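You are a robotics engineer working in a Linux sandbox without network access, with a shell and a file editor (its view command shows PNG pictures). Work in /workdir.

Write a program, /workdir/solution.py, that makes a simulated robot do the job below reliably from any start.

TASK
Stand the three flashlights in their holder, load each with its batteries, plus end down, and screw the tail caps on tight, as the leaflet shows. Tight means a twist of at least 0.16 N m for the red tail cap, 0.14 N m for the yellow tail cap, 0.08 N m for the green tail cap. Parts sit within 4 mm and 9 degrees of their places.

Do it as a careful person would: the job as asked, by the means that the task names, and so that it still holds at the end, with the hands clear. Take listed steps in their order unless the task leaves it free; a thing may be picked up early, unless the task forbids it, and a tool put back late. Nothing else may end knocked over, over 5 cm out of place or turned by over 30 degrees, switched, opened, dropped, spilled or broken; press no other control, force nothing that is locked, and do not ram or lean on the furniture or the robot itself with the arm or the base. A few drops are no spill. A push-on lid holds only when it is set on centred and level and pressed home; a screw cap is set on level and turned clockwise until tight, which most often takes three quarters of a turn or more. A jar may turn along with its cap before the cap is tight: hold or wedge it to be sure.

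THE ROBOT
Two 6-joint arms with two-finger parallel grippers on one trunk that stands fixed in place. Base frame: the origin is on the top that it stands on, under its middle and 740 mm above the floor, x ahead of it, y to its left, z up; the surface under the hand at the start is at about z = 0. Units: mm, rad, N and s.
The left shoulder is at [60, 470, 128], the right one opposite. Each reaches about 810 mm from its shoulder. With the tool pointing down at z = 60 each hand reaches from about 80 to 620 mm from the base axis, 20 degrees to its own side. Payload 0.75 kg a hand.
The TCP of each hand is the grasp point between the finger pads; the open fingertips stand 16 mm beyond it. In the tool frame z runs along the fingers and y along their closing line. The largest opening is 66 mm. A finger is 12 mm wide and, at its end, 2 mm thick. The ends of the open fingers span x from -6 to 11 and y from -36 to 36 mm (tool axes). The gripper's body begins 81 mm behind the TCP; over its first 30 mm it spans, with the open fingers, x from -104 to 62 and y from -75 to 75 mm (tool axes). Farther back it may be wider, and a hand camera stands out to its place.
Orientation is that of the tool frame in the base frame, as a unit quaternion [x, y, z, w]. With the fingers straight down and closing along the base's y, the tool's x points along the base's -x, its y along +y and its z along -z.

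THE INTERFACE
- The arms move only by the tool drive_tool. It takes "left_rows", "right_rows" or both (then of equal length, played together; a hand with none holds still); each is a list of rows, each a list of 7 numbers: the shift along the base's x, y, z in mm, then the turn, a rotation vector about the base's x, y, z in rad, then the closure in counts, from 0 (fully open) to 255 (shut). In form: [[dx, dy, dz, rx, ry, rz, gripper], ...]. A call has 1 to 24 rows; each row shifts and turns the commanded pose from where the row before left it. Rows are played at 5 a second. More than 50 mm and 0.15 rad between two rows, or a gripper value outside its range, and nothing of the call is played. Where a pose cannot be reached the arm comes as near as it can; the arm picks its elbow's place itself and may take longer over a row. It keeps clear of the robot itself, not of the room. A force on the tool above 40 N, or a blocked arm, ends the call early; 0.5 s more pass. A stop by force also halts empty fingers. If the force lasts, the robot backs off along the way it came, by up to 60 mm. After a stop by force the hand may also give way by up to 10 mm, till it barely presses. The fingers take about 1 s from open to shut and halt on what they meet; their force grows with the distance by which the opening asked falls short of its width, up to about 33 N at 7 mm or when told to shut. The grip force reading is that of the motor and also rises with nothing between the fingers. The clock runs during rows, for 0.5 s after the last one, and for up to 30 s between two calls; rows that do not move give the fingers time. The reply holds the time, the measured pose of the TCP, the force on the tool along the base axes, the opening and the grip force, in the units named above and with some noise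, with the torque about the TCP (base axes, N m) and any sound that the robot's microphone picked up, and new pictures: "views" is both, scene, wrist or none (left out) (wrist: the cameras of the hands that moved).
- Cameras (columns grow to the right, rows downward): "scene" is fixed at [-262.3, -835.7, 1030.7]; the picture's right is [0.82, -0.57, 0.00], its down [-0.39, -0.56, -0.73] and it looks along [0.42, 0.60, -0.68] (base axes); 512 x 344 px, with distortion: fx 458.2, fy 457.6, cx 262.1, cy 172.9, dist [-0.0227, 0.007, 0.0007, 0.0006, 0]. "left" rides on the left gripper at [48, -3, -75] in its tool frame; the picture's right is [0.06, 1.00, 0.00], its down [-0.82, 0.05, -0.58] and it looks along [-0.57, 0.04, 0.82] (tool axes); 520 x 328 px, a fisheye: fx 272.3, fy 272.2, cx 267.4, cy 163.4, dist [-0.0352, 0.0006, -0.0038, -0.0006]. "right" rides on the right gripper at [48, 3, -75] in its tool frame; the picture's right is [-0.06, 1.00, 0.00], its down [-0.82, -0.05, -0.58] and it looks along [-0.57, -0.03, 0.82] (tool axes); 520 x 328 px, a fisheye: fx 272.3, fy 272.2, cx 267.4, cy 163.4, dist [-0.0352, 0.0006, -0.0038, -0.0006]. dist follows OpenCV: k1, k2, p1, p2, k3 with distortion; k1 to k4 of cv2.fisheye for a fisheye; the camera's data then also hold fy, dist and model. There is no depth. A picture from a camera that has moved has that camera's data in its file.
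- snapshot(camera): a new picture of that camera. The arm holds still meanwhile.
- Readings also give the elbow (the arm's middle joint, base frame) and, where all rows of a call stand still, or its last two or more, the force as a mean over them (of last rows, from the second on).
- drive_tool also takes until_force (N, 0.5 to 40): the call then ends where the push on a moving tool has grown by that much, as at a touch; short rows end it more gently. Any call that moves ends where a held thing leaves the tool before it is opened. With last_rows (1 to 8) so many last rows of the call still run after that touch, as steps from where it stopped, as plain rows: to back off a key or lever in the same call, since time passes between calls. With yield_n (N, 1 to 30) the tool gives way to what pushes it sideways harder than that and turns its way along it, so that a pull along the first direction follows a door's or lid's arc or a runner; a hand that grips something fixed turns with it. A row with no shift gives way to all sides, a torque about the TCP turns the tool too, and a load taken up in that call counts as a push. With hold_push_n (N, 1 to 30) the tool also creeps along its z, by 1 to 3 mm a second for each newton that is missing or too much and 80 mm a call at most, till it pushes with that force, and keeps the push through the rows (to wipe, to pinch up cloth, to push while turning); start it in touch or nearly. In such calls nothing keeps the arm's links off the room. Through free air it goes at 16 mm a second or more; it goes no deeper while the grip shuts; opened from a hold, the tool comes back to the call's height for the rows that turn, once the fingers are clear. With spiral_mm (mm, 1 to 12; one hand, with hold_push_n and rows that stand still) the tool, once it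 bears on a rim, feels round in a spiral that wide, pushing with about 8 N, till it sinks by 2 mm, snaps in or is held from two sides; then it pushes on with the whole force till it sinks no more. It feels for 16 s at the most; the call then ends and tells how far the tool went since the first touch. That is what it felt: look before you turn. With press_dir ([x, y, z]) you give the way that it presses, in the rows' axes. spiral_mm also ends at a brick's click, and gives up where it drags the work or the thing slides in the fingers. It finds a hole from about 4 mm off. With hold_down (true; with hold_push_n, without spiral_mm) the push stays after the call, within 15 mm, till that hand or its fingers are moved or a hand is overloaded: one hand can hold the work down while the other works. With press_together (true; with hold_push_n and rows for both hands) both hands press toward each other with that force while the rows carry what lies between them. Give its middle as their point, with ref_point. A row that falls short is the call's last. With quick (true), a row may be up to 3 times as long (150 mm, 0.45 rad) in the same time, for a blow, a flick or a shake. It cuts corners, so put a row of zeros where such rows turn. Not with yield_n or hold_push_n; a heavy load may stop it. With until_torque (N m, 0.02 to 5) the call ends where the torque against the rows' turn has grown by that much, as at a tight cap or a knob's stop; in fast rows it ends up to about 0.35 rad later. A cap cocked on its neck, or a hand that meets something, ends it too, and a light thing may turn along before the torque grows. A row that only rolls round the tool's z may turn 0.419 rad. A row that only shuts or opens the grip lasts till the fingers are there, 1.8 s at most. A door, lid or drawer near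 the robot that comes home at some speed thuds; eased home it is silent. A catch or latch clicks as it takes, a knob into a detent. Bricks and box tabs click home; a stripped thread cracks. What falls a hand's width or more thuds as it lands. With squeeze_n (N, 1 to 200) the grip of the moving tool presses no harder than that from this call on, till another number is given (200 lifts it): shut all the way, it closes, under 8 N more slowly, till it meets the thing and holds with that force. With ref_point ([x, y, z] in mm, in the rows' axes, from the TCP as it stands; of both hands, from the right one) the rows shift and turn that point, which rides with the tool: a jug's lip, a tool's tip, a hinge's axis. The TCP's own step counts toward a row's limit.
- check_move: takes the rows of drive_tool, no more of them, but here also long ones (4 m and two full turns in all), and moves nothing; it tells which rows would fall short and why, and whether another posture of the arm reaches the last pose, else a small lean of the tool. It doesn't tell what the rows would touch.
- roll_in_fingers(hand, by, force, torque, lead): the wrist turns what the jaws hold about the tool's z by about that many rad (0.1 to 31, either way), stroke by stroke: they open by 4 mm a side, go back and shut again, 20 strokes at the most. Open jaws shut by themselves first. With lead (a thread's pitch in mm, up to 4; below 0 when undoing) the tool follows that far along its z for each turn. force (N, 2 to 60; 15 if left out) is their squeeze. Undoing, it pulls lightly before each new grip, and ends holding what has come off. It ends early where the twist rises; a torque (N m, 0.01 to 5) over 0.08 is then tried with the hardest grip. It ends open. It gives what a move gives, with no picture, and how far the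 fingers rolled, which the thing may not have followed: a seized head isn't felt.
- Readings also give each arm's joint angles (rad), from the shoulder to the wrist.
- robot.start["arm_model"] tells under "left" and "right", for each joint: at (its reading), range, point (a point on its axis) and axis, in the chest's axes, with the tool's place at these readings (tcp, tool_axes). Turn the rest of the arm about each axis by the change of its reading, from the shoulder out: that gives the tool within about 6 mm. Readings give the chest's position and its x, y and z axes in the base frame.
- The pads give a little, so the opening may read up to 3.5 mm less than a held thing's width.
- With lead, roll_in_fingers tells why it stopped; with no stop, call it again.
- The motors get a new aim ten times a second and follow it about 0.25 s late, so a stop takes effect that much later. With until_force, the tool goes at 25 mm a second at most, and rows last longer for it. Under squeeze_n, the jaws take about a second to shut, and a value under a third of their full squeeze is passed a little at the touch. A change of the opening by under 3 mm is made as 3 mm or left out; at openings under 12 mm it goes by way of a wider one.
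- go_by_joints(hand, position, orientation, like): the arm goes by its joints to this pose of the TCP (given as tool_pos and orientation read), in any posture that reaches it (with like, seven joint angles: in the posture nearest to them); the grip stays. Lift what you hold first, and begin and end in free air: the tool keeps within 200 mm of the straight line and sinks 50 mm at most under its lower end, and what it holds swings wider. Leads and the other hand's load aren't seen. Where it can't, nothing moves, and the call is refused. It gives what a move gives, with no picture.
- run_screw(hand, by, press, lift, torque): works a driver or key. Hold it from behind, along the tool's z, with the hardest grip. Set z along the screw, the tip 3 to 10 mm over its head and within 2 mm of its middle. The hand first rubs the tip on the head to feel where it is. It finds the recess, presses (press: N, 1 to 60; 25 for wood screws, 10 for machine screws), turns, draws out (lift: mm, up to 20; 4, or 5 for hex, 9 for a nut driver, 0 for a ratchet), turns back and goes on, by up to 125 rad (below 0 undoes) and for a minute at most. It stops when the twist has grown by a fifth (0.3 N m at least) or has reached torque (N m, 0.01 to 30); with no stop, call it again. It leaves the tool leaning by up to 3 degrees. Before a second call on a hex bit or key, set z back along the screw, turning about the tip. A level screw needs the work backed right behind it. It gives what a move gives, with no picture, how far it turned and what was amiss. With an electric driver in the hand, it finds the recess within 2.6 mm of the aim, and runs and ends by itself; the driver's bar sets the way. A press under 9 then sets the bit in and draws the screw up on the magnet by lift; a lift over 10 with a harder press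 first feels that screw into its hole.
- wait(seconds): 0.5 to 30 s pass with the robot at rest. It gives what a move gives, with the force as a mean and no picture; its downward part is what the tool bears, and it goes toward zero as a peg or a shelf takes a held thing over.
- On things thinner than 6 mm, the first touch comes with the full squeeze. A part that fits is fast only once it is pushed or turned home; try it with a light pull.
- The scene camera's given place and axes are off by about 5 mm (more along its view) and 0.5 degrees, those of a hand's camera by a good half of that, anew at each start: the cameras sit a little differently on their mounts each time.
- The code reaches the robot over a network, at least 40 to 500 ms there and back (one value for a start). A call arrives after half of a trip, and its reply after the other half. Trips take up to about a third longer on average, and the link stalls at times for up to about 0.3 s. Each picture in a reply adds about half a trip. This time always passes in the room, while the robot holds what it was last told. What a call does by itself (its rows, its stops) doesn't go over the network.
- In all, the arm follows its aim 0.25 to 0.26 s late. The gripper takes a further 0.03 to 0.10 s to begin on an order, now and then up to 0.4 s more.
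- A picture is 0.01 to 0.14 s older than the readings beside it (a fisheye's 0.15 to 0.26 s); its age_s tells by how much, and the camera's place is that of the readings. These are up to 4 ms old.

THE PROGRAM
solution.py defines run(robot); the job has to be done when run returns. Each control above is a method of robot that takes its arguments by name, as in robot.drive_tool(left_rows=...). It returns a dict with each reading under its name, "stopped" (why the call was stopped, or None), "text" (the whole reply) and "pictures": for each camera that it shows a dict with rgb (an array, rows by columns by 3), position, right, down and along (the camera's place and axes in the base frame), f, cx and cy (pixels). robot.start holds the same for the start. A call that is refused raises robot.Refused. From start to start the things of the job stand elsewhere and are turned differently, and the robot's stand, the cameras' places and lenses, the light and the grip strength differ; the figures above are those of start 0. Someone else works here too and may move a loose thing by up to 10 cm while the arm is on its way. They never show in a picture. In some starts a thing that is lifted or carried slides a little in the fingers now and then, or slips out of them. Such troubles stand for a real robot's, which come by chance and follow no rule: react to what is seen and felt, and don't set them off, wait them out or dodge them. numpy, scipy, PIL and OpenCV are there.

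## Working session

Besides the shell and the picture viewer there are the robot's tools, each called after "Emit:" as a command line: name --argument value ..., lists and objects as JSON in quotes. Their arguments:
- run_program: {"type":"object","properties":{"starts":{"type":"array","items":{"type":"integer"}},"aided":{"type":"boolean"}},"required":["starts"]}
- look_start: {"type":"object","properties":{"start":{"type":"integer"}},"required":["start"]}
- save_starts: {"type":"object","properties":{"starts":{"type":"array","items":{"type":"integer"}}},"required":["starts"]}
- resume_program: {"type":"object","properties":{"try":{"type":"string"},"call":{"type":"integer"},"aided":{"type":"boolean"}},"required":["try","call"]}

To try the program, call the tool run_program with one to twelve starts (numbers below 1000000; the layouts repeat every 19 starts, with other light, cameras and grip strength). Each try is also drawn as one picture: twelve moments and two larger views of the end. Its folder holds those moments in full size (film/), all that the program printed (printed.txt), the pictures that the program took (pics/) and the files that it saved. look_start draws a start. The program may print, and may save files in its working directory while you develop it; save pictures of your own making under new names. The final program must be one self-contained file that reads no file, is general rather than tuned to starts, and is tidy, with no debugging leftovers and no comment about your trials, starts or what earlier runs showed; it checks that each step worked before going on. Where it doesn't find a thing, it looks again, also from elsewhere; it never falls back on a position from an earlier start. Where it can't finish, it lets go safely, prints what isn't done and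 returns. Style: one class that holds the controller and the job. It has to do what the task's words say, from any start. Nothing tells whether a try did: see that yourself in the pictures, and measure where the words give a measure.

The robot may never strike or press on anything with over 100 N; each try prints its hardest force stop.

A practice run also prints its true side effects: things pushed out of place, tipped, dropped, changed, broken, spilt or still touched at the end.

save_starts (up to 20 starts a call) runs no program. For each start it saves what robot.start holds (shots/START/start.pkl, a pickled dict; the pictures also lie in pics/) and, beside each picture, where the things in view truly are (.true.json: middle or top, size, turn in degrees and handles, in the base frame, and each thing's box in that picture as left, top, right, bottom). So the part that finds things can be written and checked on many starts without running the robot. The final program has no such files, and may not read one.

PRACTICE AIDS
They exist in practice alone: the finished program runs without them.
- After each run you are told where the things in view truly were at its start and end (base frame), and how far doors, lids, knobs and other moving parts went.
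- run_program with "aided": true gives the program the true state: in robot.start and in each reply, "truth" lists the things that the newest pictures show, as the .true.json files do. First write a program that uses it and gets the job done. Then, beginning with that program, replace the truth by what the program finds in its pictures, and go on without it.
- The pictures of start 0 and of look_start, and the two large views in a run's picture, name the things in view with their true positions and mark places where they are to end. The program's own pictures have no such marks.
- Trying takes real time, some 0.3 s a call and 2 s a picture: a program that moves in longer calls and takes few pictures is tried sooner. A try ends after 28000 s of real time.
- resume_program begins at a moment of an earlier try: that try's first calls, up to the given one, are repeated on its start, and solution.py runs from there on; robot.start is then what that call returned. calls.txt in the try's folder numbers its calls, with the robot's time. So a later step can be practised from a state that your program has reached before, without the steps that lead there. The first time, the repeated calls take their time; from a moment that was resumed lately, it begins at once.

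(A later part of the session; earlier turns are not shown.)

Emit:
run_program --starts '[7,2,11,0,14,3]' --aided true

```text
start 7: the program ran to its end; ended at 2126 s after 864 calls; force stops 0; side effects: none; picture: runs/021_start7/film.png
truly, at the start (base frame, mm): flashlight holder middle [233.0, -14.0, 14.0], turned 99.0 degrees; red flashlight middle [364.0, -57.0, 84.0], turned -178.0 degrees; d cell middle [258.0, 239.0, 22.0], turned -88.0 degrees; d cell middle [260.0, 179.0, 22.0], turned -88.0 degrees; yellow flashlight middle [339.0, 393.0, 98.0], turned -106.0 degrees; c cell middle [401.0, -266.0, 18.0], turned -120.0 degrees; c cell middle [375.0, -310.0, 18.0], turned -120.0 degrees; c cell middle [349.0, -355.0, 18.0], turned -120.0 degrees; green flashlight middle [154.0, 273.0, 73.0], turned -50.0 degrees; penlight cell middle [256.0, 328.0, 12.0], turned -88.0 degrees; penlight cell middle [257.0, 288.0, 12.0], turned -88.0 degrees; red tail cap middle [387.0, 33.0, 12.0], turned -163.0 degrees; yellow tail cap middle [79.0, -134.0, 12.0], turned -28.0 degrees; green tail cap middle [375.0, -126.0, 12.0], turned -11.0 degrees; battery rest middle [258.0, 248.0, 4.0], turned -88.0 degrees; flashlight leaflet middle [624.0, -31.0, 133.0], turned -101.0 degrees
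truly, at the end (base frame, mm): flashlight holder middle [233.0, -14.0, 14.0], turned 99.0 degrees; red flashlight middle [243.0, -99.0, 94.0], turned -141.0 degrees; yellow flashlight middle [238.0, -14.0, 110.0], turned 99.0 degrees; green flashlight middle [215.0, 72.0, 83.0], turned -83.0 degrees; red tail cap middle [243.0, -99.0, 186.0], turned -162.0 degrees; yellow tail cap middle [249.0, -18.0, 214.0], turned -167.0 degrees; green tail cap middle [215.0, 72.0, 160.0], turned 11.0 degrees; side plate middle [315.0, 535.0, 50.0], turned 0.0 degrees; door plate middle [315.0, 585.0, 50.0], turned 0.0 degrees; short pot bar middle [315.0, 635.0, 25.0], turned 0.0 degrees; plate rest middle [315.0, 585.0, 11.0], turned -90.0 degrees; steel cup middle [460.0, 662.0, 35.0], turned -70.0 degrees; battery rest middle [258.0, 250.0, 4.0], turned -88.0 degrees
the green flashlight is not seen where it was expected
the red flashlight is not seen where it was expected
the red tail cap is not seen where it was expected
the red tail cap is not seen where it was expected
the red tail cap is not seen where it was expected
the red tail cap is not seen where it was expected
the red tail cap is not seen where it was expected
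the red tail cap is not seen where it was expected
the yellow flashlight is not seen where it was expected
the holder is nowhere to be seen
the holder is nowhere to be seen
the holder is nowhere to be seen
the yellow flashlight is not seen where it was expected
the holder is nowhere to be seen
the holder is nowhere to be seen

start 2: the program ran to its end; ended at 2979 s after 1072 calls; force stops 0; side effects: none; picture: runs/021_start2/film.png
truly, at the start (base frame, mm): flashlight holder middle [310.0, -28.0, 14.0], turned -89.0 degrees; red flashlight middle [446.0, -83.0, 84.0], turned -178.0 degrees; d cell middle [268.0, 211.0, 22.0], turned -88.0 degrees; d cell middle [270.0, 152.0, 22.0], turned -88.0 degrees; yellow flashlight middle [459.0, 238.0, 98.0], turned -127.0 degrees; c cell middle [166.0, -231.0, 18.0], turned -113.0 degrees; c cell middle [146.0, -278.0, 18.0], turned -113.0 degrees; c cell middle [126.0, -326.0, 18.0], turned -113.0 degrees; green flashlight middle [446.0, 73.0, 73.0], turned -131.0 degrees; penlight cell middle [265.0, 300.0, 12.0], turned -88.0 degrees; penlight cell middle [266.0, 261.0, 12.0], turned -88.0 degrees; red tail cap middle [99.0, 232.0, 12.0], turned 48.0 degrees; yellow tail cap middle [192.0, -31.0, 12.0], turned 40.0 degrees; green tail cap middle [418.0, -298.0, 12.0], turned 36.0 degrees; battery rest middle [268.0, 221.0, 4.0], turned -88.0 degrees; flashlight leaflet middle [629.0, -41.0, 133.0], turned -93.0 degrees
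truly, at the end (base frame, mm): flashlight holder middle [310.0, -28.0, 14.0], turned -89.0 degrees; red flashlight middle [313.0, 57.0, 94.0], turned -150.0 degrees; yellow flashlight middle [314.0, -33.0, 108.0], turned 151.0 degrees; green flashlight middle [315.0, -116.0, 83.0], turned 148.0 degrees; red tail cap middle [313.0, 57.0, 185.0], turned -90.0 degrees; yellow tail cap middle [314.0, -34.0, 213.0], turned 123.0 degrees; green tail cap middle [315.0, -116.0, 160.0], turned 110.0 degrees; side plate middle [315.0, 535.0, 50.0], turned 0.0 degrees; door plate middle [315.0, 585.0, 50.0], turned 0.0 degrees; plate rest middle [315.0, 585.0, 11.0], turned -90.0 degrees; short pot bar middle [315.0, 635.0, 25.0], turned 0.0 degrees; steel cup middle [460.0, 662.0, 35.0], turned -70.0 degrees; battery rest middle [268.0, 222.0, 4.0], turned -88.0 degrees
the red flashlight is not seen where it was expected
the red flashlight is not seen where it was expected
the red flashlight is not seen where it was expected
the red flashlight is not seen where it was expected
the red flashlight is not seen where it was expected
the red flashlight is not seen where it was expected
the red flashlight is not seen where it was expected
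the yellow flashlight is not seen where it was expected
the holder is nowhere to be seen
the holder is nowhere to be seen
the holder is nowhere to be seen
the holder is nowhere to be seen
the yellow tail cap is not seen where it was expected
no free way was found for the right arm

start 11: the program ran to its end; ended at 1376 s after 592 calls; force stops 0; side effects: fl yellow is still touched; picture: runs/021_start11/film.png
truly, at the start (base frame, mm): flashlight holder middle [308.0, 22.0, 14.0], turned -101.0 degrees; red flashlight middle [457.0, -120.0, 84.0], turned -1.0 degrees; d cell middle [258.0, 319.0, 22.0], turned -88.0 degrees; d cell middle [260.0, 260.0, 22.0], turned -88.0 degrees; yellow flashlight middle [425.0, 250.0, 98.0], turned 87.0 degrees; c cell middle [301.0, -178.0, 18.0], turned -97.0 degrees; c cell middle [295.0, -229.0, 18.0], turned -97.0 degrees; c cell middle [288.0, -280.0, 18.0], turned -97.0 degrees; green flashlight middle [149.0, 146.0, 73.0], turned -103.0 degrees; penlight cell middle [256.0, 408.0, 12.0], turned -88.0 degrees; penlight cell middle [257.0, 368.0, 12.0], turned -88.0 degrees; red tail cap middle [425.0, 177.0, 12.0], turned -90.0 degrees; yellow tail cap middle [167.0, -100.0, 12.0], turned 49.0 degrees; green tail cap middle [197.0, -376.0, 12.0], turned -135.0 degrees; battery rest middle [295.0, -228.0, 4.0], turned -97.0 degrees; battery rest middle [258.0, 329.0, 4.0], turned -88.0 degrees
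truly, at the end (base frame, mm): flashlight holder middle [308.0, 22.0, 14.0], turned -101.0 degrees; red flashlight middle [328.0, 106.0, 94.0], turned 79.0 degrees; d cell middle [258.0, 319.0, 22.0], turned -88.0 degrees; d cell middle [260.0, 260.0, 22.0], turned -88.0 degrees; yellow flashlight middle [212.0, 496.0, 293.0], turned 115.0 degrees; c cell middle [301.0, -178.0, 18.0], turned -97.0 degrees; c cell middle [158.0, 73.0, 13.0], turned -60.0 degrees; c cell middle [288.0, -280.0, 18.0], turned -97.0 degrees; green flashlight middle [295.0, -65.0, 83.0], turned 18.0 degrees; penlight cell middle [256.0, 408.0, 12.0], turned -88.0 degrees; penlight cell middle [257.0, 368.0, 12.0], turned -88.0 degrees; red tail cap middle [425.0, 177.0, 12.0], turned -90.0 degrees; yellow tail cap middle [167.0, -100.0, 12.0], turned 49.0 degrees; green tail cap middle [295.0, -65.0, 160.0], turned -83.0 degrees; side plate middle [315.0, 585.0, 50.0], turned 0.0 degrees; door plate middle [315.0, 635.0, 50.0], turned 0.0 degrees
 way was found to handle the D cell 2
no way was found to handle the D cell 2
no way was found to handle the D cell 2
no way was found to handle the D cell 2
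the yellow flashlight is not seen where it was expected
no way was found to handle the C cell 1
no way was found to handle the C cell 1
no way was found to handle the C cell 1
no way was found to handle the C cell 1
no way was found to handle the C cell 1
no way was found to handle the C cell 1
no way was found to handle the C cell 2
no way was found to handle the C cell 2
no way was found to handle the C cell 2
no way was found to handle the C cell 2
no way was found to handle the C cell 2
no way was found to handle the C cell 2
no way was found to handle the C cell 2
no way was found to handle the C cell 3
no way was found to handle the C cell 3
no way was found to handle the C cell 3
no way was found to handle the C cell 3
no way was found to handle the C cell 3
no way was found to handle the C cell 3
no way was found to handle the C cell 3
no way was found to handle the AA cell 1
no way was found to handle the AA cell 1
no way was found to handle the AA cell 1
no way was found to handle the AA cell 1
no way was found to handle the AA cell 1
no way was found to handle the AA cell 1
no way was found to handle the AA cell 1
no way was found to handle the AA cell 2
no way was found to handle the AA cell 2
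no way was found to handle the AA cell 2
no way was found to handle the AA cell 2
no way was found to handle the AA cell 2
no way was found to handle the AA cell 2
no way was found to handle the AA cell 2
the green flashlight is not seen where it was expected
the green flashlight is not seen where it was expected
the green flashlight is not seen where it was expected
the green flashlight is not seen where it was expected
the green flashlight is not seen where it was expected
no way was found to handle the red tail cap
no way was found to handle the red tail cap
no way was found to handle the red tail cap
no way was found to handle the red tail cap
no way was found to handle the red tail cap
no way was found to handle the red tail cap
no way was found to handle the red tail cap
no way was found to handle the yellow tail cap
no way was found to handle the yellow tail cap
no way was found to handle the yellow tail cap
no way was found to handle the yellow tail cap
no way was found to handle the yellow tail cap
no way was found to handle the yellow tail cap
no way was found to handle the yellow tail cap

start 0: the program crashed; ended at 1849 s after 797 calls; force stops 3, the hardest at 43 N; side effects: fl yellow cap is still touched; fl green cell2 is still touched; picture: runs/021_start0/film.png
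truly, at the start (base frame, mm): flashlight holder middle [309.0, -76.0, 14.0], turned -87.0 degrees; red flashlight middle [181.0, -400.0, 84.0], turned -123.0 degrees; d cell middle [256.0, 227.0, 22.0], turned -116.0 degrees; d cell middle [230.0, 174.0, 22.0], turned -116.0 degrees; yellow flashlight middle [142.0, -18.0, 98.0], turned 9.0 degrees; c cell middle [141.0, -162.0, 18.0], turned -94.0 degrees; c cell middle [138.0, -213.0, 18.0], turned -94.0 degrees; c cell middle [134.0, -265.0, 18.0], turned -94.0 degrees; green flashlight middle [201.0, 92.0, 73.0], turned 47.0 degrees; penlight cell middle [294.0, 307.0, 12.0], turned -116.0 degrees; penlight cell middle [277.0, 271.0, 12.0], turned -116.0 degrees; red tail cap middle [414.0, 241.0, 12.0], turned 117.0 degrees; yellow tail cap middle [320.0, -360.0, 12.0], turned -141.0 degrees; green tail cap middle [461.0, -121.0, 12.0], turned -170.0 degrees; battery rest middle [260.0, 235.0, 4.0], turned -116.0 degrees; flashlight leaflet middle [628.0, -12.0, 133.0], turned -97.0 degrees
truly, at the end (base frame, mm): flashlight holder middle [333.0, -73.0, 14.0], turned -78.0 degrees; red flashlight middle [270.0, -43.0, 39.0], turned 130.0 degrees; d cell middle [256.0, 227.0, 22.0], turned -116.0 degrees; d cell middle [38.0, 184.0, 17.0], turned -90.0 degrees; yellow flashlight middle [51.0, 47.0, 20.0], turned 27.0 degrees; c cell middle [142.0, -160.0, 18.0], turned -94.0 degrees; c cell middle [138.0, -213.0, 18.0], turned -94.0 degrees; c cell middle [134.0, -265.0, 18.0], turned -94.0 degrees; green flashlight middle [356.0, -158.0, 83.0], turned -19.0 degrees; penlight cell middle [294.0, 308.0, 12.0], turned -116.0 degrees; penlight cell middle [162.0, 485.0, 284.0], turned -72.0 degrees;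 red tail cap middle [414.0, 241.0, 12.0], turned 117.0 degrees; yellow tail cap middle [140.0, -15.0, 246.0], turned -103.0 degrees; green tail cap middle [356.0, -158.0, 160.0], turned -115.0 degrees; door plate middle [315.0, 535.0, 50.0], turned 0.0 degrees; side plate middle [315.0, 485.0, 50.0], turned 0.0 degrees
cked (forearm on something outside); the commanded pose is now the measured one
the green flashlight is not seen where it was expected
the green flashlight is not seen where it was expected
no way was found to handle the red tail cap
no way was found to handle the red tail cap
no way was found to handle the red tail cap
no way was found to handle the red tail cap
no way was found to handle the red tail cap
no way was found to handle the red tail cap
no way was found to handle the red tail cap
the yellow flashlight is not seen where it was expected
Traceback (most recent call last):
  File "solution.py", line 1765, in run
    for k in (2,0,1): j.carry_out(lambda t:cap_test(j,t),next(t for t in j.things if t.kind=='cap' and t.kit is KITS[k]))
                      ~~~~~~~~~~~^^^^^^^^^^^^^^^^^^^^^^^^^^^^^^^^^^^^^^^^^^^^^^^^^^^^^^^^^^^^^^^^^^^^^^^^^^^^^^^^^^^^^^^^
  File "solution.py", line 1633, in carry_out
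    self.attempt(begin)
    ~~~~~~~~~~~~^^^^^^^
  File "solution.py", line 1611, in attempt
    call(*given)
    ~~~~^^^^^^^^
  File "solution.py", line 1623, in begin
    step(thing)
    ~~~~^^^^^^^
  File "solution.py", line 1765, in <lambda>
    for k in (2,0,1): j.carry_out(lambda t:cap_test(j,t),next(t for t in j.things if t.kind=='cap' and t.kit is KITS[k]))
                                           ~~~~~~~~^^^^^
  File "solution.py", line 1724, in cap_test
    arm, goal = j.fetch(cap)
                ~~~~~~~^^^^^
  File "solution.py", line 1498, in fetch
    direct = self.plan(thing, pose, goal)
  File "solution.py", line 1289, in plan
    cost = self.rate_seats(thing.parent, thing, goal, inverse(thing.pose)).min()
           ~~~~~~~~~~~~~~~^^^^^^^^^^^^^^^^^^^^^^^^^^^^^^^^^^^^^^^^^^^^^^^^
  File "solution.py", line 1281, in rate_seats
    poses = [self.pose(goal.base) @ seat @ grasp for seat in goal.seats]
             ~~~~~~~~~^^^^^^^^^^^
  File "solution.py", line 807, in pose
    return forward(node.hand, self.posture(node)) if node.kind == "arm" else self.pose(node.parent) @ node.pose
                                                                             ~~~~~~~~~~~~~~~~~~~~~~~^~~~~~~~~~~
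ValueError: matmul: Input operand 1 does not have enough dimensions (has 0, gufunc core with signature (n?,k),(k,m?)->(n?,m?) requires 1)

start 14: the program ran to its end; ended at 3577 s after 1264 calls; force stops 0; side effects: none; picture: runs/021_start14/film.png
truly, at the start (base frame, mm): flashlight holder middle [335.0, -31.0, 14.0], turned -94.0 degrees; red flashlight middle [463.0, -207.0, 84.0], turned 173.0 degrees; d cell middle [308.0, 245.0, 22.0], turned -94.0 degrees; d cell middle [303.0, 186.0, 22.0], turned -94.0 degrees; yellow flashlight middle [144.0, -68.0, 98.0], turned 118.0 degrees; c cell middle [161.0, -193.0, 18.0], turned -113.0 degrees; c cell middle [141.0, -241.0, 18.0], turned -113.0 degrees; c cell middle [121.0, -288.0, 18.0], turned -113.0 degrees; green flashlight middle [218.0, 74.0, 73.0], turned -81.0 degrees; penlight cell middle [314.0, 334.0, 12.0], turned -94.0 degrees; penlight cell middle [311.0, 294.0, 12.0], turned -94.0 degrees; red tail cap middle [448.0, -95.0, 12.0], turned -85.0 degrees; yellow tail cap middle [343.0, -257.0, 12.0], turned 40.0 degrees; green tail cap middle [453.0, -370.0, 12.0], turned -171.0 degrees; battery rest middle [308.0, 254.0, 4.0], turned -94.0 degrees; battery rest middle [141.0, -240.0, 4.0], turned -113.0 degrees
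truly, at the end (base frame, mm): flashlight holder middle [335.0, -31.0, 14.0], turned -94.0 degrees; red flashlight middle [345.0, 53.0, 94.0], turned -95.0 degrees; yellow flashlight middle [345.0, -47.0, 111.0], turned -34.0 degrees; c cell middle [349.0, -55.0, 181.0], turned 44.0 degrees; green flashlight middle [333.0, -119.0, 83.0], turned -36.0 degrees; red tail cap middle [345.0, 53.0, 184.0], turned -163.0 degrees; yellow tail cap middle [492.0, -80.0, 12.0], turned -15.0 degrees; green tail cap middle [333.0, -119.0, 160.0], turned -70.0 degrees; side plate middle [315.0, 535.0, 50.0], turned 0.0 degrees; door plate middle [315.0, 585.0, 50.0], turned 0.0 degrees; short pot bar middle [315.0, 635.0, 25.0], turned 0.0 degrees; plate rest middle [315.0, 585.0, 11.0], turned -90.0 degrees; steel cup middle [460.0, 662.0, 35.0], turned -70.0 degrees; battery rest middle [308.0, 255.0, 4.0], turned -94.0 degrees
the C cell 3 is not seen where it was expected
the AA cell 1 does not go in
the green flashlight is not seen where it was expected
the green flashlight is not seen where it was expected
the green flashlight is not seen where it was expected
the red flashlight is not seen where it was expected
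the red flashlight is not seen where it was expected
the red flashlight is not seen where it was expected
the red flashlight is not seen where it was expected
the red flashlight is not seen where it was expected
the red flashlight is not seen where it was expected
the red flashlight is not seen where it was expected
the yellow flashlight is not seen where it was expected
the holder is nowhere to be seen
the holder is nowhere to be seen
the holder is nowhere to be seen
the holder is nowhere to be seen
the holder is nowhere to be seen
the holder is nowhere to be seen

start 3: the program ran to its end; ended at 2294 s after 1003 calls; force stops 0; side effects: none; picture: runs/021_start3/film.png
truly, at the start (base frame, mm): flashlight holder middle [302.0, -64.0, 14.0], turned 173.0 degrees; red flashlight middle [397.0, -209.0, 84.0], turned -126.0 degrees; d cell middle [145.0, 210.0, 22.0], turned -78.0 degrees; d cell middle [157.0, 152.0, 22.0], turned -78.0 degrees; yellow flashlight middle [433.0, 348.0, 98.0], turned -22.0 degrees; c cell middle [269.0, -185.0, 18.0], turned -102.0 degrees; c cell middle [258.0, -236.0, 18.0], turned -102.0 degrees; c cell middle [248.0, -286.0, 18.0], turned -102.0 degrees; green flashlight middle [343.0, 184.0, 73.0], turned -171.0 degrees; penlight cell middle [126.0, 297.0, 12.0], turned -78.0 degrees; penlight cell middle [135.0, 258.0, 12.0], turned -78.0 degrees; red tail cap middle [324.0, 77.0, 12.0], turned 161.0 degrees; yellow tail cap middle [247.0, -420.0, 12.0], turned 34.0 degrees; green tail cap middle [456.0, 143.0, 12.0], turned -58.0 degrees; battery rest middle [258.0, -235.0, 4.0], turned -102.0 degrees; flashlight leaflet middle [644.0, 8.0, 133.0], turned -91.0 degrees
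truly, at the end (base frame, mm): flashlight holder middle [302.0, -64.0, 14.0], turned 173.0 degrees; red flashlight middle [386.0, -78.0, 94.0], turned -126.0 degrees; yellow flashlight middle [305.0, -73.0, 110.0], turned -127.0 degrees; green flashlight middle [214.0, -57.0, 83.0], turned -67.0 degrees; red tail cap middle [386.0, -78.0, 181.0], turned 156.0 degrees; yellow tail cap middle [315.0, -80.0, 215.0], turned -74.0 degrees; green tail cap middle [214.0, -57.0, 160.0], turned -45.0 degrees; side plate middle [315.0, 535.0, 50.0], turned 0.0 degrees; door plate middle [315.0, 585.0, 50.0], turned 0.0 degrees; short pot bar middle [315.0, 635.0, 25.0], turned 0.0 degrees; plate rest middle [315.0, 585.0, 11.0], turned -90.0 degrees; steel cup middle [460.0, 662.0, 35.0], turned -70.0 degrees
the left arm was stopped in row 10 (left hand): the held thing left the tool; the commanded pose is now the measured one
the AA cell 1 is not seen where it was expected
the green tail cap is not seen where it was expected
the green flashlight is not seen where it was expected
the green flashlight is not seen where it was expected
the yellow flashlight is not seen where it was expected
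the holder is nowhere to be seen
the yellow flashlight is not seen where it was expected
the holder is nowhere to be seen
the holder is nowhere to be seen
the holder is nowhere to be seen
the holder is nowhere to be seen
```

```bash
cd /workdir && for s in 7 3; do echo == $s; grep "TRUE\|STOP\|MISHAP\|CHECK\|FORGET" runs/021_start$s/notes.txt | awk '/CHECK cells/{f=1} f' | cut -c1-210 | sed 's/the commanded pose is now the measured one//' | head -75; done
```

```text
== 7
CHECK cells 372
   TRUE on ([214.0, 71.0, 165.0], 13.0, 0) (-80.0, 0) ([233.0, -14.0, 14.0], 99.0) F [1.0, -2.0, 6.0] [0.01, 0.15, 0.01] q6 0.084 lag -0.013 z 138.8 28.6
CHECK on_green 416
   TRUE stroke 2.69 ([215.0, 72.0, 164.0], -141.0, 0) (-85.0, 0) ([233.0, -14.0, 14.0], 99.0) F [-1.8, 6.6, 0.7] [-0.14, 0.0, 0.05] q6 2.776 lag 0.013 z 138.1 28.9
   TRUE regrip 2.8 ([216.0, 72.0, 164.0], -139.0, 0) (-82.0, 0) ([233.0, -14.0, 14.0], 99.0) F [2.0, -7.7, -0.3] [-0.07, -0.09, -0.01] q6 -2.772 lag 0.015 z 140.9 28.4
   TRUE stroke 8.26 ([216.0, 76.0, 173.0], -98.0, 2) (-85.0, 2) ([233.0, -14.0, 14.0], 99.0) F [1.1, -0.6, 0.7] [0.24, 0.05, 0.05] q6 2.798 lag 0.019 z 139.5 28.4
   TRUE regrip 2.8 ([215.0, 73.0, 163.0], -96.0, 0) (-82.0, 0) ([233.0, -14.0, 14.0], 99.0) F [-2.7, 6.2, 0.7] [-0.28, -0.05, 0.0] q6 -2.807 lag 0.017 z 139.6 28.6
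   TRUE stroke 13.87 ([216.0, 74.0, 163.0], -56.0, 1) (-85.0, 1) ([233.0, -14.0, 14.0], 99.0) F [-1.7, 4.1, 0.7] [0.19, 0.03, 0.03] q6 2.798 lag 0.021 z 138.2 28.6
FORGET holder
MISHAP the green flashlight is not seen where it was expected
   TRUE on ([215.0, 72.0, 161.0], -54.0, 0) (-83.0, 0) ([233.0, -14.0, 14.0], 99.0) F [-1.0, -0.3, 5.5] [0.01, 0.17, -0.01] q6 -0.165 lag 0.001 z 138.0 28.4
CHECK on_green 479
   TRUE stroke 2.95 ([215.0, 75.0, 161.0], 136.0, 1) (-84.0, 1) ([233.0, -14.0, 14.0], 99.0) F [0.6, 3.2, 1.2] [-0.11, -0.03, 0.06] q6 2.788 lag 0.015 z 137.3 28.4
   TRUE regrip 2.8 ([216.0, 72.0, 161.0], 137.0, 0) (-82.0, 0) ([233.0, -14.0, 14.0], 99.0) F [1.5, -6.1, 0.5] [-0.1, -0.11, 0.01] q6 -2.780 lag 0.022 z 137.3 28.6
  STOP 494 drive_tool stopped in row 5 (left hand): the torque grew by the amount asked;  | []
   TRUE stroke 5.24 ([216.0, 74.0, 160.0], 10.0, 1) (-83.0, 1) ([233.0, -14.0, 14.0], 99.0) F [0.9, -1.6, 0.7] [0.21, 0.05, -0.04] q6 -0.494 lag 0.000 z 136.8 28.6
   TRUE relaxed ([218.0, 72.0, 160.0], 10.0, 1) (-84.0, 1) ([233.0, -14.0, 14.0], 99.0) F [3.1, -6.5, 7.0] [0.36, -0.04, 0.02] q6 -0.484 lag 0.011 z 136.8 28.9
  STOP 498 drive_tool stopped in row 4 (left hand): the torque grew by the amount asked;  | []
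   TRUE again 5.28 ([217.0, 72.0, 160.0], 10.0, 1) (-84.0, 1) ([233.0, -14.0, 14.0], 99.0) F [1.2, -2.0, 3.5] [0.15, 0.08, -0.03] q6 -0.438 lag 0.000 z 136.8 28.9
   TRUE relaxed ([220.0, 71.0, 160.0], 10.0, 2) (-84.0, 2) ([233.0, -14.0, 14.0], 99.0) F [2.7, -4.9, 8.3] [0.43, -0.05, 0.09] q6 -0.432 lag 0.015 z 136.8 28.9
CHECK tight_green 501
   TRUE on ([243.0, -98.0, 186.0], -152.0, 0) (-141.0, 0) ([233.0, -14.0, 14.0], 99.0) F [-1.7, 0.9, 8.9] [-0.3, 0.01, 0.03] q6 -0.196 lag 0.014 z 162.5 47.5
CHECK on_red 533
FORGET holder
MISHAP the red flashlight is not seen where it was expected
MISHAP the red tail cap is not seen where it was expected
MISHAP the red tail cap is not seen where it was expected
MISHAP the red tail cap is not seen where it was expected
MISHAP the red tail cap is not seen where it was expected
MISHAP the red tail cap is not seen where it was expected
MISHAP the red tail cap is not seen where it was expected
   TRUE on ([229.0, -11.0, 214.0], 57.0, 1) (99.0, 0) ([233.0, -14.0, 14.0], 99.0) F [5.6, 12.8, 5.4] [-0.35, 0.1, 0.01] q6 -1.627 lag -0.008 z 191.2 39.7
CHECK on_yellow 609
   TRUE stroke 4.43 ([229.0, -15.0, 219.0], 164.0, 2) (97.0, 2) ([233.0, -14.0, 14.0], 99.0) F [-2.8, -8.1, -9.1] [0.01, -0.03, 0.04] q6 2.800 lag -0.006 z 190.1 39.7
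FORGET holder
MISHAP the yellow flashlight is not seen where it was expected
MISHAP the holder is nowhere to be seen
MISHAP the holder is nowhere to be seen
MISHAP the holder is nowhere to be seen
   TRUE on ([228.0, -10.0, 212.0], 164.0, 0) (97.0, 0) ([233.0, -14.0, 14.0], 99.0) F [0.9, -0.4, 3.4] [-0.29, -0.02, 0.03] q6 -0.035 lag 0.003 z 189.9 40.2
CHECK on_yellow 781
FORGET holder
MISHAP the yellow flashlight is not seen where it was expected
MISHAP the holder is nowhere to be seen
MISHAP the holder is nowhere to be seen
== 3
CHECK cells 459
FORGET green tail cap
MISHAP the green tail cap is not seen where it was expected
   TRUE on ([214.0, -57.0, 164.0], -52.0, 0) (-68.0, 0) ([302.0, -64.0, 14.0], 173.0) F [-0.3, 0.5, 8.2] [-0.15, 0.19, 0.01] q6 0.584 lag 0.002 z 140.3 28.5
CHECK on_green 526
   TRUE stroke 2.23 ([213.0, -59.0, 164.0], -179.0, 1) (-70.0, 1) ([302.0, -64.0, 14.0], 173.0) F [-1.7, -3.8, 0.4] [0.04, 0.09, 0.01] q6 2.809 lag -0.005 z 139.7 28.5
   TRUE regrip 2.8 ([214.0, -57.0, 164.0], -178.0, 0) (-69.0, 0) ([302.0, -64.0, 14.0], 173.0) F [1.7, 6.2, 0.6] [-0.03, 0.11, -0.02] q6 -2.814 lag -0.010 z 140.6 28.2
   TRUE stroke 7.84 ([214.0, -60.0, 170.0], -139.0, 1) (-71.0, 1) ([302.0, -64.0, 14.0], 173.0) F [-0.3, -1.2, -2.3] [0.01, -0.02, 0.07] q6 2.798 lag -0.005 z 139.3 28.2
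FORGET holder
MISHAP the green flashlight is not seen where it was expected
   TRUE on ([215.0, -58.0, 163.0], -139.0, 0) (-70.0, 0) ([302.0, -64.0, 14.0], 173.0) F [-0.8, -2.2, 4.0] [-0.07, -0.18, -0.03] q6 0.856 lag 0.001 z 139.1 28.2
CHECK on_green 572
   TRUE stroke 1.95 ([213.0, -59.0, 162.0], 109.0, 1) (-70.0, 1) ([302.0, -64.0, 14.0], 173.0) F [-3.1, -4.5, 0.2] [0.14, 0.15, 0.05] q6 2.802 lag 0.002 z 138.6 28.2
   TRUE regrip 2.8 ([214.0, -57.0, 162.0], 109.0, 0) (-70.0, 0) ([302.0, -64.0, 14.0], 173.0) F [2.9, 5.0, -0.8] [0.05, 0.02, -0.02] q6 -2.821 lag -0.004 z 138.7 28.5
   TRUE stroke 7.57 ([216.0, -60.0, 168.0], 147.0, 1) (-71.0, 1) ([302.0, -64.0, 14.0], 173.0) F [-0.4, -4.2, -3.6] [-0.02, -0.05, 0.05] q6 2.802 lag -0.004 z 137.4 28.5
FORGET holder
MISHAP the green flashlight is not seen where it was expected
   TRUE on ([215.0, -57.0, 161.0], 149.0, 0) (-69.0, 0) ([302.0, -64.0, 14.0], 173.0) F [-4.1, -8.2, -0.2] [0.18, -0.09, 0.0] q6 -0.193 lag 0.019 z 137.4 28.5
CHECK on_green 620
   TRUE stroke 3.02 ([213.0, -59.0, 161.0], -22.0, 1) (-71.0, 1) ([302.0, -64.0, 14.0], 173.0) F [-3.2, -6.5, 1.2] [0.06, 0.21, 0.05] q6 2.823 lag -0.002 z 136.7 28.5
   TRUE regrip 2.8 ([214.0, -57.0, 160.0], -22.0, 0) (-69.0, 0) ([302.0, -64.0, 14.0], 173.0) F [1.7, 5.9, 0.0] [0.06, 0.03, 0.03] q6 -2.830 lag -0.011 z 136.7 28.2
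  STOP 635 drive_tool stopped in row 5 (right hand): the torque grew by the amount asked;  | []
   TRUE stroke 3.34 ([214.0, -57.0, 160.0], -41.0, 0) (-70.0, 0) ([302.0, -64.0, 14.0], 173.0) F [-0.7, 1.0, -0.1] [-0.12, -0.03, -0.02] q6 -2.501 lag 0.000 z 136.6 28.2
   TRUE relaxed ([217.0, -54.0, 160.0], -40.0, 2) (-69.0, 2) ([302.0, -64.0, 14.0], 173.0) F [3.4, 6.4, 6.2] [-0.57, -0.09, 0.0] q6 -2.512 lag 0.002 z 136.6 28.2
  STOP 639 drive_tool stopped in row 6 (right hand): the torque grew by the amount asked;  | []
   TRUE again 3.47 ([218.0, -55.0, 160.0], -48.0, 2) (-70.0, 2) ([302.0, -64.0, 14.0], 173.0) F [-0.2, -1.5, 1.3] [-0.17, -0.08, 0.01] q6 -2.386 lag 0.000 z 136.6 28.2
   TRUE relaxed ([221.0, -53.0, 161.0], -47.0, 3) (-69.0, 4) ([302.0, -64.0, 14.0], 173.0) F [3.9, 5.4, 7.1] [-0.69, -0.19, 0.0] q6 -2.398 lag 0.004 z 136.6 28.2
CHECK tight_green 642
   TRUE on ([386.0, -78.0, 186.0], 154.0, 0) (-128.0, 0) ([302.0, -64.0, 14.0], 173.0) F [3.0, 5.3, 9.6] [-0.29, 0.19, -0.09] q6 0.877 lag 0.028 z 162.7 47.4
CHECK on_red 676
   TRUE regrip 2.8 ([386.0, -79.0, 186.0], 154.0, 0) (-128.0, 0) ([302.0, -64.0, 14.0], 173.0) F [-3.1, -1.7, 1.4] [-0.03, 0.12, 0.0] q6 -2.803 lag 0.018 z 162.2 47.7
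   TRUE stroke 5.59 ([386.0, -78.0, 185.0], -166.0, 0) (-129.0, 0) ([302.0, -64.0, 14.0], 173.0) F [5.5, 8.5, 13.3] [-0.13, 0.33, 0.06] q6 2.791 lag 0.029 z 160.9 47.7
   TRUE regrip 2.8 ([386.0, -78.0, 185.0], -166.0, 0) (-128.0, 0) ([302.0, -64.0, 14.0], 173.0) F [3.6, 5.1, 0.0] [0.11, -0.16, 0.01] q6 -2.781 lag 0.020 z 160.8 47.0
   TRUE stroke 11.17 ([386.0, -78.0, 183.0], -123.0, 0) (-129.0, 0) ([302.0, -64.0, 14.0], 173.0) F [9.6, 11.7, 2.8] [-0.03, 0.18, 0.07] q6 2.794 lag 0.028 z 159.4 47.0
   TRUE regrip 2.8 ([386.0, -78.0, 183.0], -122.0, 0) (-128.0, 0) ([302.0, -64.0, 14.0], 173.0) F [7.4, 8.8, 0.6] [0.0, -0.04, -0.02] q6 -2.789 lag 0.025 z 159.4 47.4
   TRUE stroke 16.76 ([386.0, -78.0, 182.0], -82.0, 0) (-127.0, 0) ([302.0, -64.0, 14.0], 173.0) F [10.3, 9.8, 0.7] [0.04, -0.09, 0.07] q6 2.799 lag 0.028 z 158.1 47.4
   TRUE regrip 2.8 ([385.0, -78.0, 182.0], -83.0, 0) (-127.0, 0) ([302.0, -64.0, 14.0], 173.0) F [7.7, 9.2, 0.7] [-0.04, 0.03, -0.02] q6 -2.792 lag 0.015 z 158.0 47.4
  STOP 743 drive_tool stopped in row 5 (right hand): the torque grew by the amount asked;  | []
   TRUE stroke 18.99 ([383.0, -79.0, 190.0], 155.0, 1) (-127.0, 1) ([302.0, -64.0, 14.0], 173.0) F [0.8, 1.5, -1.9] [-0.05, 0.06, -0.02] q6 -0.555 lag 0.000 z 157.5 47.4
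   TRUE relaxed ([384.0, -78.0, 188.0], 155.0, 1) (-127.0, 1) ([302.0, -64.0, 14.0], 173.0) F [0.7, 1.8, -2.3] [-0.11, 0.29, 0.06] q6 -0.551 lag 0.011 z 157.5 47.4
  STOP 747 drive_tool stopped in row 5 (right hand): the torque grew by the amount asked;  | []
   TRUE again 19.06 ([383.0, -78.0, 187.0], 154.0, 1) (-128.0, 1) ([302.0, -64.0, 14.0], 173.0) F [1.1, 2.1, -2.1] [-0.15, 0.09, 0.0] q6 -0.486 lag 0.000 z 157.5 47.4
   TRUE relaxed ([383.0, -76.0, 187.0], 154.0, 1) (-128.0, 1) ([302.0, -64.0, 14.0], 173.0) F [0.2, 0.6, -2.7] [-0.16, 0.37, 0.04] q6 -0.481 lag 0.010 z 157.5 47.4
CHECK tight_red 750
   TRUE on ([296.0, -70.0, 214.0], 12.0, 0) (-127.0, 1) ([302.0, -64.0, 14.0], 173.0) F [5.7, 11.2, 4.2] [-0.01, 0.12, -0.04] q6 1.199 lag -0.002 z 190.8 39.7
CHECK on_yellow 781
   TRUE stroke 1.59 ([295.0, -72.0, 218.0], -80.0, 1) (-129.0, 1) ([302.0, -64.0, 14.0], 173.0) F [2.3, 3.7, -0.5] [-0.23, -0.01, 0.02] q6 2.787 lag 0.013 z 190.4 39.7
FORGET holder
MISHAP the yellow flashlight is not seen where it was expected
MISHAP the holder is nowhere to be seen
   TRUE on ([296.0, -67.0, 213.0], -80.0, 0) (-128.0, 0) ([302.0, -64.0, 14.0], 173.0) F [0.5, 0.5, 4.8] [-0.23, 0.07, 0.0] q6 -0.160 lag 0.003 z 190.7 40.0
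CHECK on_yellow 847
FORGET holder
MISHAP the yellow flashlight is not seen where it was expected
MISHAP the holder is nowhere to be seen
MISHAP the holder is nowhere to be seen
MISHAP the holder is nowhere to be seen
MISHAP the holder is nowhere to be seen
```

```bash
cd /workdir && for s in 11 0; do echo == $s; grep -n "STOP\|MISHAP\|CHECK\|FORGET\|PICK" runs/021_start$s/notes.txt | cut -c1-170 | sed 's/the commanded pose is now the measured one//' | awk -F: '{k=$2$3; if(k!=p)print; p=k}' | head -40; done; for s in 14 3 2 7; do echo == $s;  grep -n "STOP\|MISHAP\|CHECK\|FORGET" runs/021_start$s/notes.txt | awk '{print} /CHECK cells/{exit}' | cut -c1-170; done
```

```text
== 11
1:PICK green flashlight left 70
5:  STOP 47 drive_tool stopped in row 9 (left hand): the held thing left the tool;  | []
6:MISHAP the left arm was stopped in row 9 (left hand): the held thing left the tool; 
7:FORGET green flashlight
8:PICK green flashlight left 154
24:PICK red flashlight right 209
33:PICK red flashlight left 268
49:PICK yellow flashlight left 320
57:MISHAP the left arm is held up
61:MISHAP the left arm can't reach that far
65:MISHAP the left arm is held up
69:MISHAP the left arm can't reach that far
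73:MISHAP the left arm is held up
77:MISHAP the yellow flashlight is not seen where it was expected
91:CHECK lights 233
92:MISHAP no way was found to handle the D cell 1
99:MISHAP no way was found to handle the D cell 2
106:PICK C cell 1 right 584
113:MISHAP the yellow flashlight is not seen where it was expected
114:MISHAP no way was found to handle the C cell 1
124:MISHAP no way was found to handle the C cell 2
131:MISHAP no way was found to handle the C cell 3
138:MISHAP no way was found to handle the AA cell 1
145:MISHAP no way was found to handle the AA cell 2
152:CHECK cells 359
153:PICK green tail cap right 859
164:CHECK on_green 382
167:FORGET holder
168:MISHAP the green flashlight is not seen where it was expected
173:CHECK on_green 411
176:FORGET holder
177:MISHAP the green flashlight is not seen where it was expected
182:CHECK on_green 442
187:FORGET holder
188:MISHAP the green flashlight is not seen where it was expected
193:CHECK on_green 479
196:FORGET holder
197:MISHAP the green flashlight is not seen where it was expected
202:CHECK on_green 507
206:FORGET holder
== 0
1:PICK green flashlight left 70
3:FORGET green flashlight
4:MISHAP the green flashlight is not seen where it was expected
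5:PICK green flashlight left 142
14:PICK green flashlight right 189
32:PICK red flashlight right 252
37:MISHAP the red flashlight is not seen where it was expected
38:  STOP 126 drive_tool stopped in row 5 (right hand): the held thing left the tool;  | []
39:MISHAP the right arm was stopped in row 5 (right hand): the held thing left the tool; 
40:FORGET red flashlight
41:PICK red flashlight right 307
46:MISHAP the red flashlight is not seen where it was expected
47:  STOP 152 drive_tool stopped in row 5 (right hand): the held thing left the tool;  | []
48:MISHAP the right arm was stopped in row 5 (right hand): the held thing left the tool; 
49:FORGET red flashlight
50:PICK red flashlight right 360
55:MISHAP the red flashlight is not seen where it was expected
56:  STOP 178 drive_tool stopped in row 5 (right hand): the held thing left the tool;  | []
57:MISHAP the right arm was stopped in row 5 (right hand): the held thing left the tool; 
58:FORGET red flashlight
59:PICK red flashlight right 411
64:MISHAP the red flashlight is not seen where it was expected
65:  STOP 204 drive_tool stopped in row 5 (right hand): the held thing left the tool;  | []
66:MISHAP the right arm was stopped in row 5 (right hand): the held thing left the tool; 
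67:FORGET red flashlight
68:PICK red flashlight right 461
73:MISHAP the red flashlight is not seen where it was expected
74:  STOP 229 drive_tool stopped in row 5 (right hand): the held thing left the tool;  | []
75:MISHAP the right arm was stopped in row 5 (right hand): the held thing left the tool; 
76:FORGET red flashlight
77:PICK red flashlight right 511
82:MISHAP the red flashlight is not seen where it was expected
88:  STOP 268 drive_tool stopped in row 12 (right hand): the force on the tool passed its limit at 43 N (the readings are from after the stop); the commanded pose is now 
89:MISHAP the right arm was stopped in row 12 (right hand): the force on the tool passed its limit at 43 N (the readings are from after the stop); the commanded pose is n
92:MISHAP the red flashlight is not seen where it was expected
96:MISHAP no way was found to handle the yellow flashlight
103:CHECK lights 294
104:PICK D cell 1 left 624
111:MISHAP the red flashlight is not seen where it was expected
112:MISHAP no way was found to handle the D cell 1
== 14
67:CHECK lights 194
82:  STOP 228 drive_tool None | ['heard: thud']
147:MISHAP the C cell 3 is not seen where it was expected
176:MISHAP the AA cell 1 does not go in
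202:CHECK cells 493
== 3
58:CHECK lights 162
73:  STOP 194 drive_tool None | ['heard: thud']
79:  STOP 208 drive_tool stopped in row 10 (left hand): the held thing left the tool; the commanded pose is now the measured one | []
80:MISHAP the left arm was stopped in row 10 (left hand): the held thing left the tool; the commanded pose is now the measured one
81:FORGET D cell 2
115:  STOP 293 drive_tool None | ['heard: thud']
133:  STOP 325 drive_tool None | ['heard: thud']
166:MISHAP the AA cell 1 is not seen where it was expected
198:CHECK cells 459
== 2
76:CHECK lights 208
91:  STOP 239 drive_tool None | ['heard: thud']
122:  STOP 301 drive_tool None | ['heard: thud']
138:  STOP 333 drive_tool None | ['heard: thud']
187:CHECK cells 444
== 7
51:CHECK lights 143
66:  STOP 173 drive_tool None | ['heard: thud']
97:  STOP 239 drive_tool None | ['heard: thud']
161:CHECK cells 372
```

```bash
cd /workdir && python dev/calls.py 021_start7 left 410 447 | cut -c1-230
```

```text
410 drive 5 [215.   64.  207.7] q [-1231.   254.  1305.    55.  1575.    95.] lag [-14.  11. -11.  21.   2. -17.] [-0.9 -3.3 -1. ] F [-3.0, 7.7, -3.4] op 54.5  
411 snap    [214.9  64.3 208. ] q [-1233.   251.  1308.    58.  1573.    93.]
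412 drive 9 [215.3  62.  178.7] q [-1234.   276.  1370.    59.  1505.    90.] lag [-13.  10.   5.  21.  -2. -18.] [-1.5 -0.4 -5.5] F [0.8, -1.9, 3.5] op 54.5  
413 snap    [214.9  62.5 178.9] q [-1236.   273.  1373.    62.  1504.    88.]
414 drive 7 [214.7  62.9 169.4] q [-1237.   281.  1394.    63.  1484.    86.] lag [-12.  11.   5.  19.  -3. -15.] [-1.3 -0.4 -6. ] F [0.2, -1.2, 3.3] op 54.5  
415 drive 2 [214.2  62.7 167. ] q [-1238.   285.  1395.    64.  1484.    84.] lag [-10.   6.   4.  18.  -2. -13.] [-0.8 -0.2 -3.6] F [1.0, -2.0, 6.0] op 28.6  
416 snap    [213.9  63.1 167.1] q [-1240.   282.  1400.    68.  1481.    82.]
417 drive 14 [214.8  63.9 166.3] q [-1238.   300.  1377.    69.  1513.  1431.] lag [-10.  -8.  23.  13. -32.  -1.] [-1.3 -1.4 -3.3] F [-0.7, 6.5, 0.2] op 28.9  
418 drive 14 [213.7  64.5 166.2] q [-1251.   306.  1370.    92.  1527.  2776.] lag [  3. -14.  31. -10. -48.  13.] [-0.2 -2.  -3.5] F [-1.8, 6.6, 0.7] op 28.9  
419 snap    [214.5  65.9 166.4] q [-1247.   303.  1374.    89.  1527.  2783.]
420 drive 2 [208.9  64.8 171.1] q [-1270.   314.  1345.   111.  1569.  2760.] lag [  6. -16.  24.  -1. -42.   2.] [ 3.  -1.3 -0.6] F [-3.0, 8.7, -6.0] op 28.9  
421 drive 2 [210.4  65.2 171.6] q [-1268.   315.  1341.   116.  1572.  2760.] lag [  5. -17.  27.  -6. -45.   2.] [ 1.5 -1.7 -1.1] F [-1.0, 3.0, -1.4] op 45.9  
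422 drive 20 [212.   63.5 163.7] q [-1256.   314.  1367.    93.  1531.    -6.] lag [ -8. -16.   2.  17.  -4. -14.] [-0.1  0.   6.8] F [2.9, -7.2, 2.9] op 45.9  
423 drive 20 [211.3  65.1 169.9] q [-1273.   314.  1349.   130.  1563. -2807.] lag [ 10. -17.  20. -21. -35.   6.] [ 0.6 -1.6  0.6] F [-2.0, 5.5, -2.5] op 45.9  
424 snap    [212.1  66.1 170.1] q [-1270.   312.  1351.   129.  1563. -2805.]
425 drive 11 [218.   61.9 165.6] q [-1239.   289.  1396.    83.  1474. -2780.] lag [ 11. -43.  32. -23. -39.  14.] [-0.4  1.6  9.1] F [3.0, -9.1, 1.4] op 45.9  
426 drive 6 [215.3  64.4 170.3] q [-1237.   271.  1405.    69.  1475. -2779.] lag [ 12. -43.  29. -24. -31.  22.] [-0.7  2.5  9.7] F [2.9, -9.5, 1.1] op 45.9  
427 snap    [216.   64.9 170.5] q [-1234.   270.  1407.    68.  1474. -2776.]
428 drive 2 [215.4  64.8 170.6] q [-1235.   269.  1407.    67.  1474. -2772.] lag [ 10. -41.  27. -23. -30.  15.] [-0.8  2.1  9.4] F [2.0, -7.7, -0.3] op 28.4  
429 snap    [216.2  65.4 170.8] q [-1232.   268.  1408.    65.  1474. -2768.]
430 drive 19 [216.2  66.5 170.4] q [-1223.   250.  1434.    46.  1445.  -876.] lag [ -2. -22.   1.  -2.  -2.  11.] [-1.6  0.4  9.2] F [2.4, -7.4, -0.6] op 28.4  
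431 drive 19 [216.2  68.5 175.2] q [-1213.   250.  1418.    28.  1472.  1028.] lag [-12. -21.  18.  16. -31.  -2.] [-1.5 -1.6  3.9] F [-0.8, 2.5, -4.2] op 28.6  
432 drive 18 [216.1  68.9 180. ] q [-1226.   252.  1401.    57.  1495.  2798.] lag [  1. -23.  37. -13. -55.  19.] [-1.4 -2.  -1.3] F [1.1, -0.6, 0.7] op 28.4  
433 snap    [216.8  70.1 180.1] q [-1222.   247.  1406.    53.  1492.  2806.]
434 drive 2 [215.2  70.  180.9] q [-1224.   250.  1399.    51.  1503.  2805.] lag [  9. -23.  24. -17. -41.  15.] [ 1.  -1.4  2.5] F [-2.1, 4.0, -5.4] op 28.6  
435 drive 2 [214.9  70.2 183.3] q [-1223.   252.  1389.    47.  1516.  2807.] lag [  8. -24.  34. -13. -54.  13.] [ 1.3 -1.6  0.1] F [-1.9, 5.1, -2.9] op 46.4  
436 drive 21 [217.1  67.3 177.3] q [-1208.   250.  1411.    20.  1473.   -45.] lag [ -7. -22.  12.  13. -11.  -8.] [-0.9  1.3  6.1] F [3.0, -7.2, 1.9] op 46.4  
437 drive 20 [216.1  70.4 181.8] q [-1223.   246.  1403.    53.  1498. -2795.] lag [  8. -18.  20. -19. -36.   5.] [ 0.1 -1.8  1.6] F [-1.8, 5.2, -4.3] op 46.4  
438 snap    [216.6  71.3 181.8] q [-1220.   244.  1405.    51.  1499. -2795.]
439 drive 8 [217.4  62.8 169.2] q [-1229.   269.  1411.    60.  1457. -2807.] lag [  7.  -8.  37. -18. -48.  17.] [-0.6 -0.6 -7.8] F [1.8, -0.4, 3.3] op 46.4  
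440 drive 5 [215.8  64.4 166.4] q [-1231.   271.  1418.    60.  1459. -2800.] lag [  5.  -9.  30. -17. -35.  13.] [-1.4  0.2 -5.1] F [-0.2, 1.4, 0.2] op 46.4  
441 drive 5 [215.   63.1 170.1] q [-1236.   273.  1403.    64.  1472. -2806.] lag [  9. -11.  21. -22. -36.  14.] [ 0.  -1.8 -1.7] F [-2.9, 6.3, -1.8] op 46.4  
442 drive 5 [214.8  63.6 170.3] q [-1235.   271.  1404.    61.  1473. -2808.] lag [ 13. -10.  20. -26. -33.  18.] [ 1.  -1.1 -2. ] F [-1.8, 5.4, -3.0] op 46.4  
443 snap    [215.5  64.6 170.5] q [-1232.   270.  1406.    61.  1475. -2806.]
444 drive 2 [214.8  64.  170.7] q [-1233.   272.  1402.    58.  1477. -2807.] lag [ 11. -10.  22. -22. -38.  17.] [ 1.  -1.5 -2.4] F [-2.7, 6.2, 0.7] op 28.6  
445 snap    [215.3  64.7 171. ] q [-1230.   271.  1403.    55.  1479. -2803.]
446 drive 19 [216.3  62.7 169.9] q [-1223.   258.  1424.    40.  1440.  -940.] lag [ 1.  3.  2. -5. -2. 20.] [-0.5 -0.2 -2. ] F [1.2, -4.1, 5.7] op 28.9  
447 drive 19 [216.8  65.  170.6] q [-1209.   267.  1408.    16.  1470.   950.] lag [-13.  -6.  19.  20. -33.  -1.] [-1.  -2.5 -3.2] F [-2.2, 7.2, 0.7] op 28.9  
```

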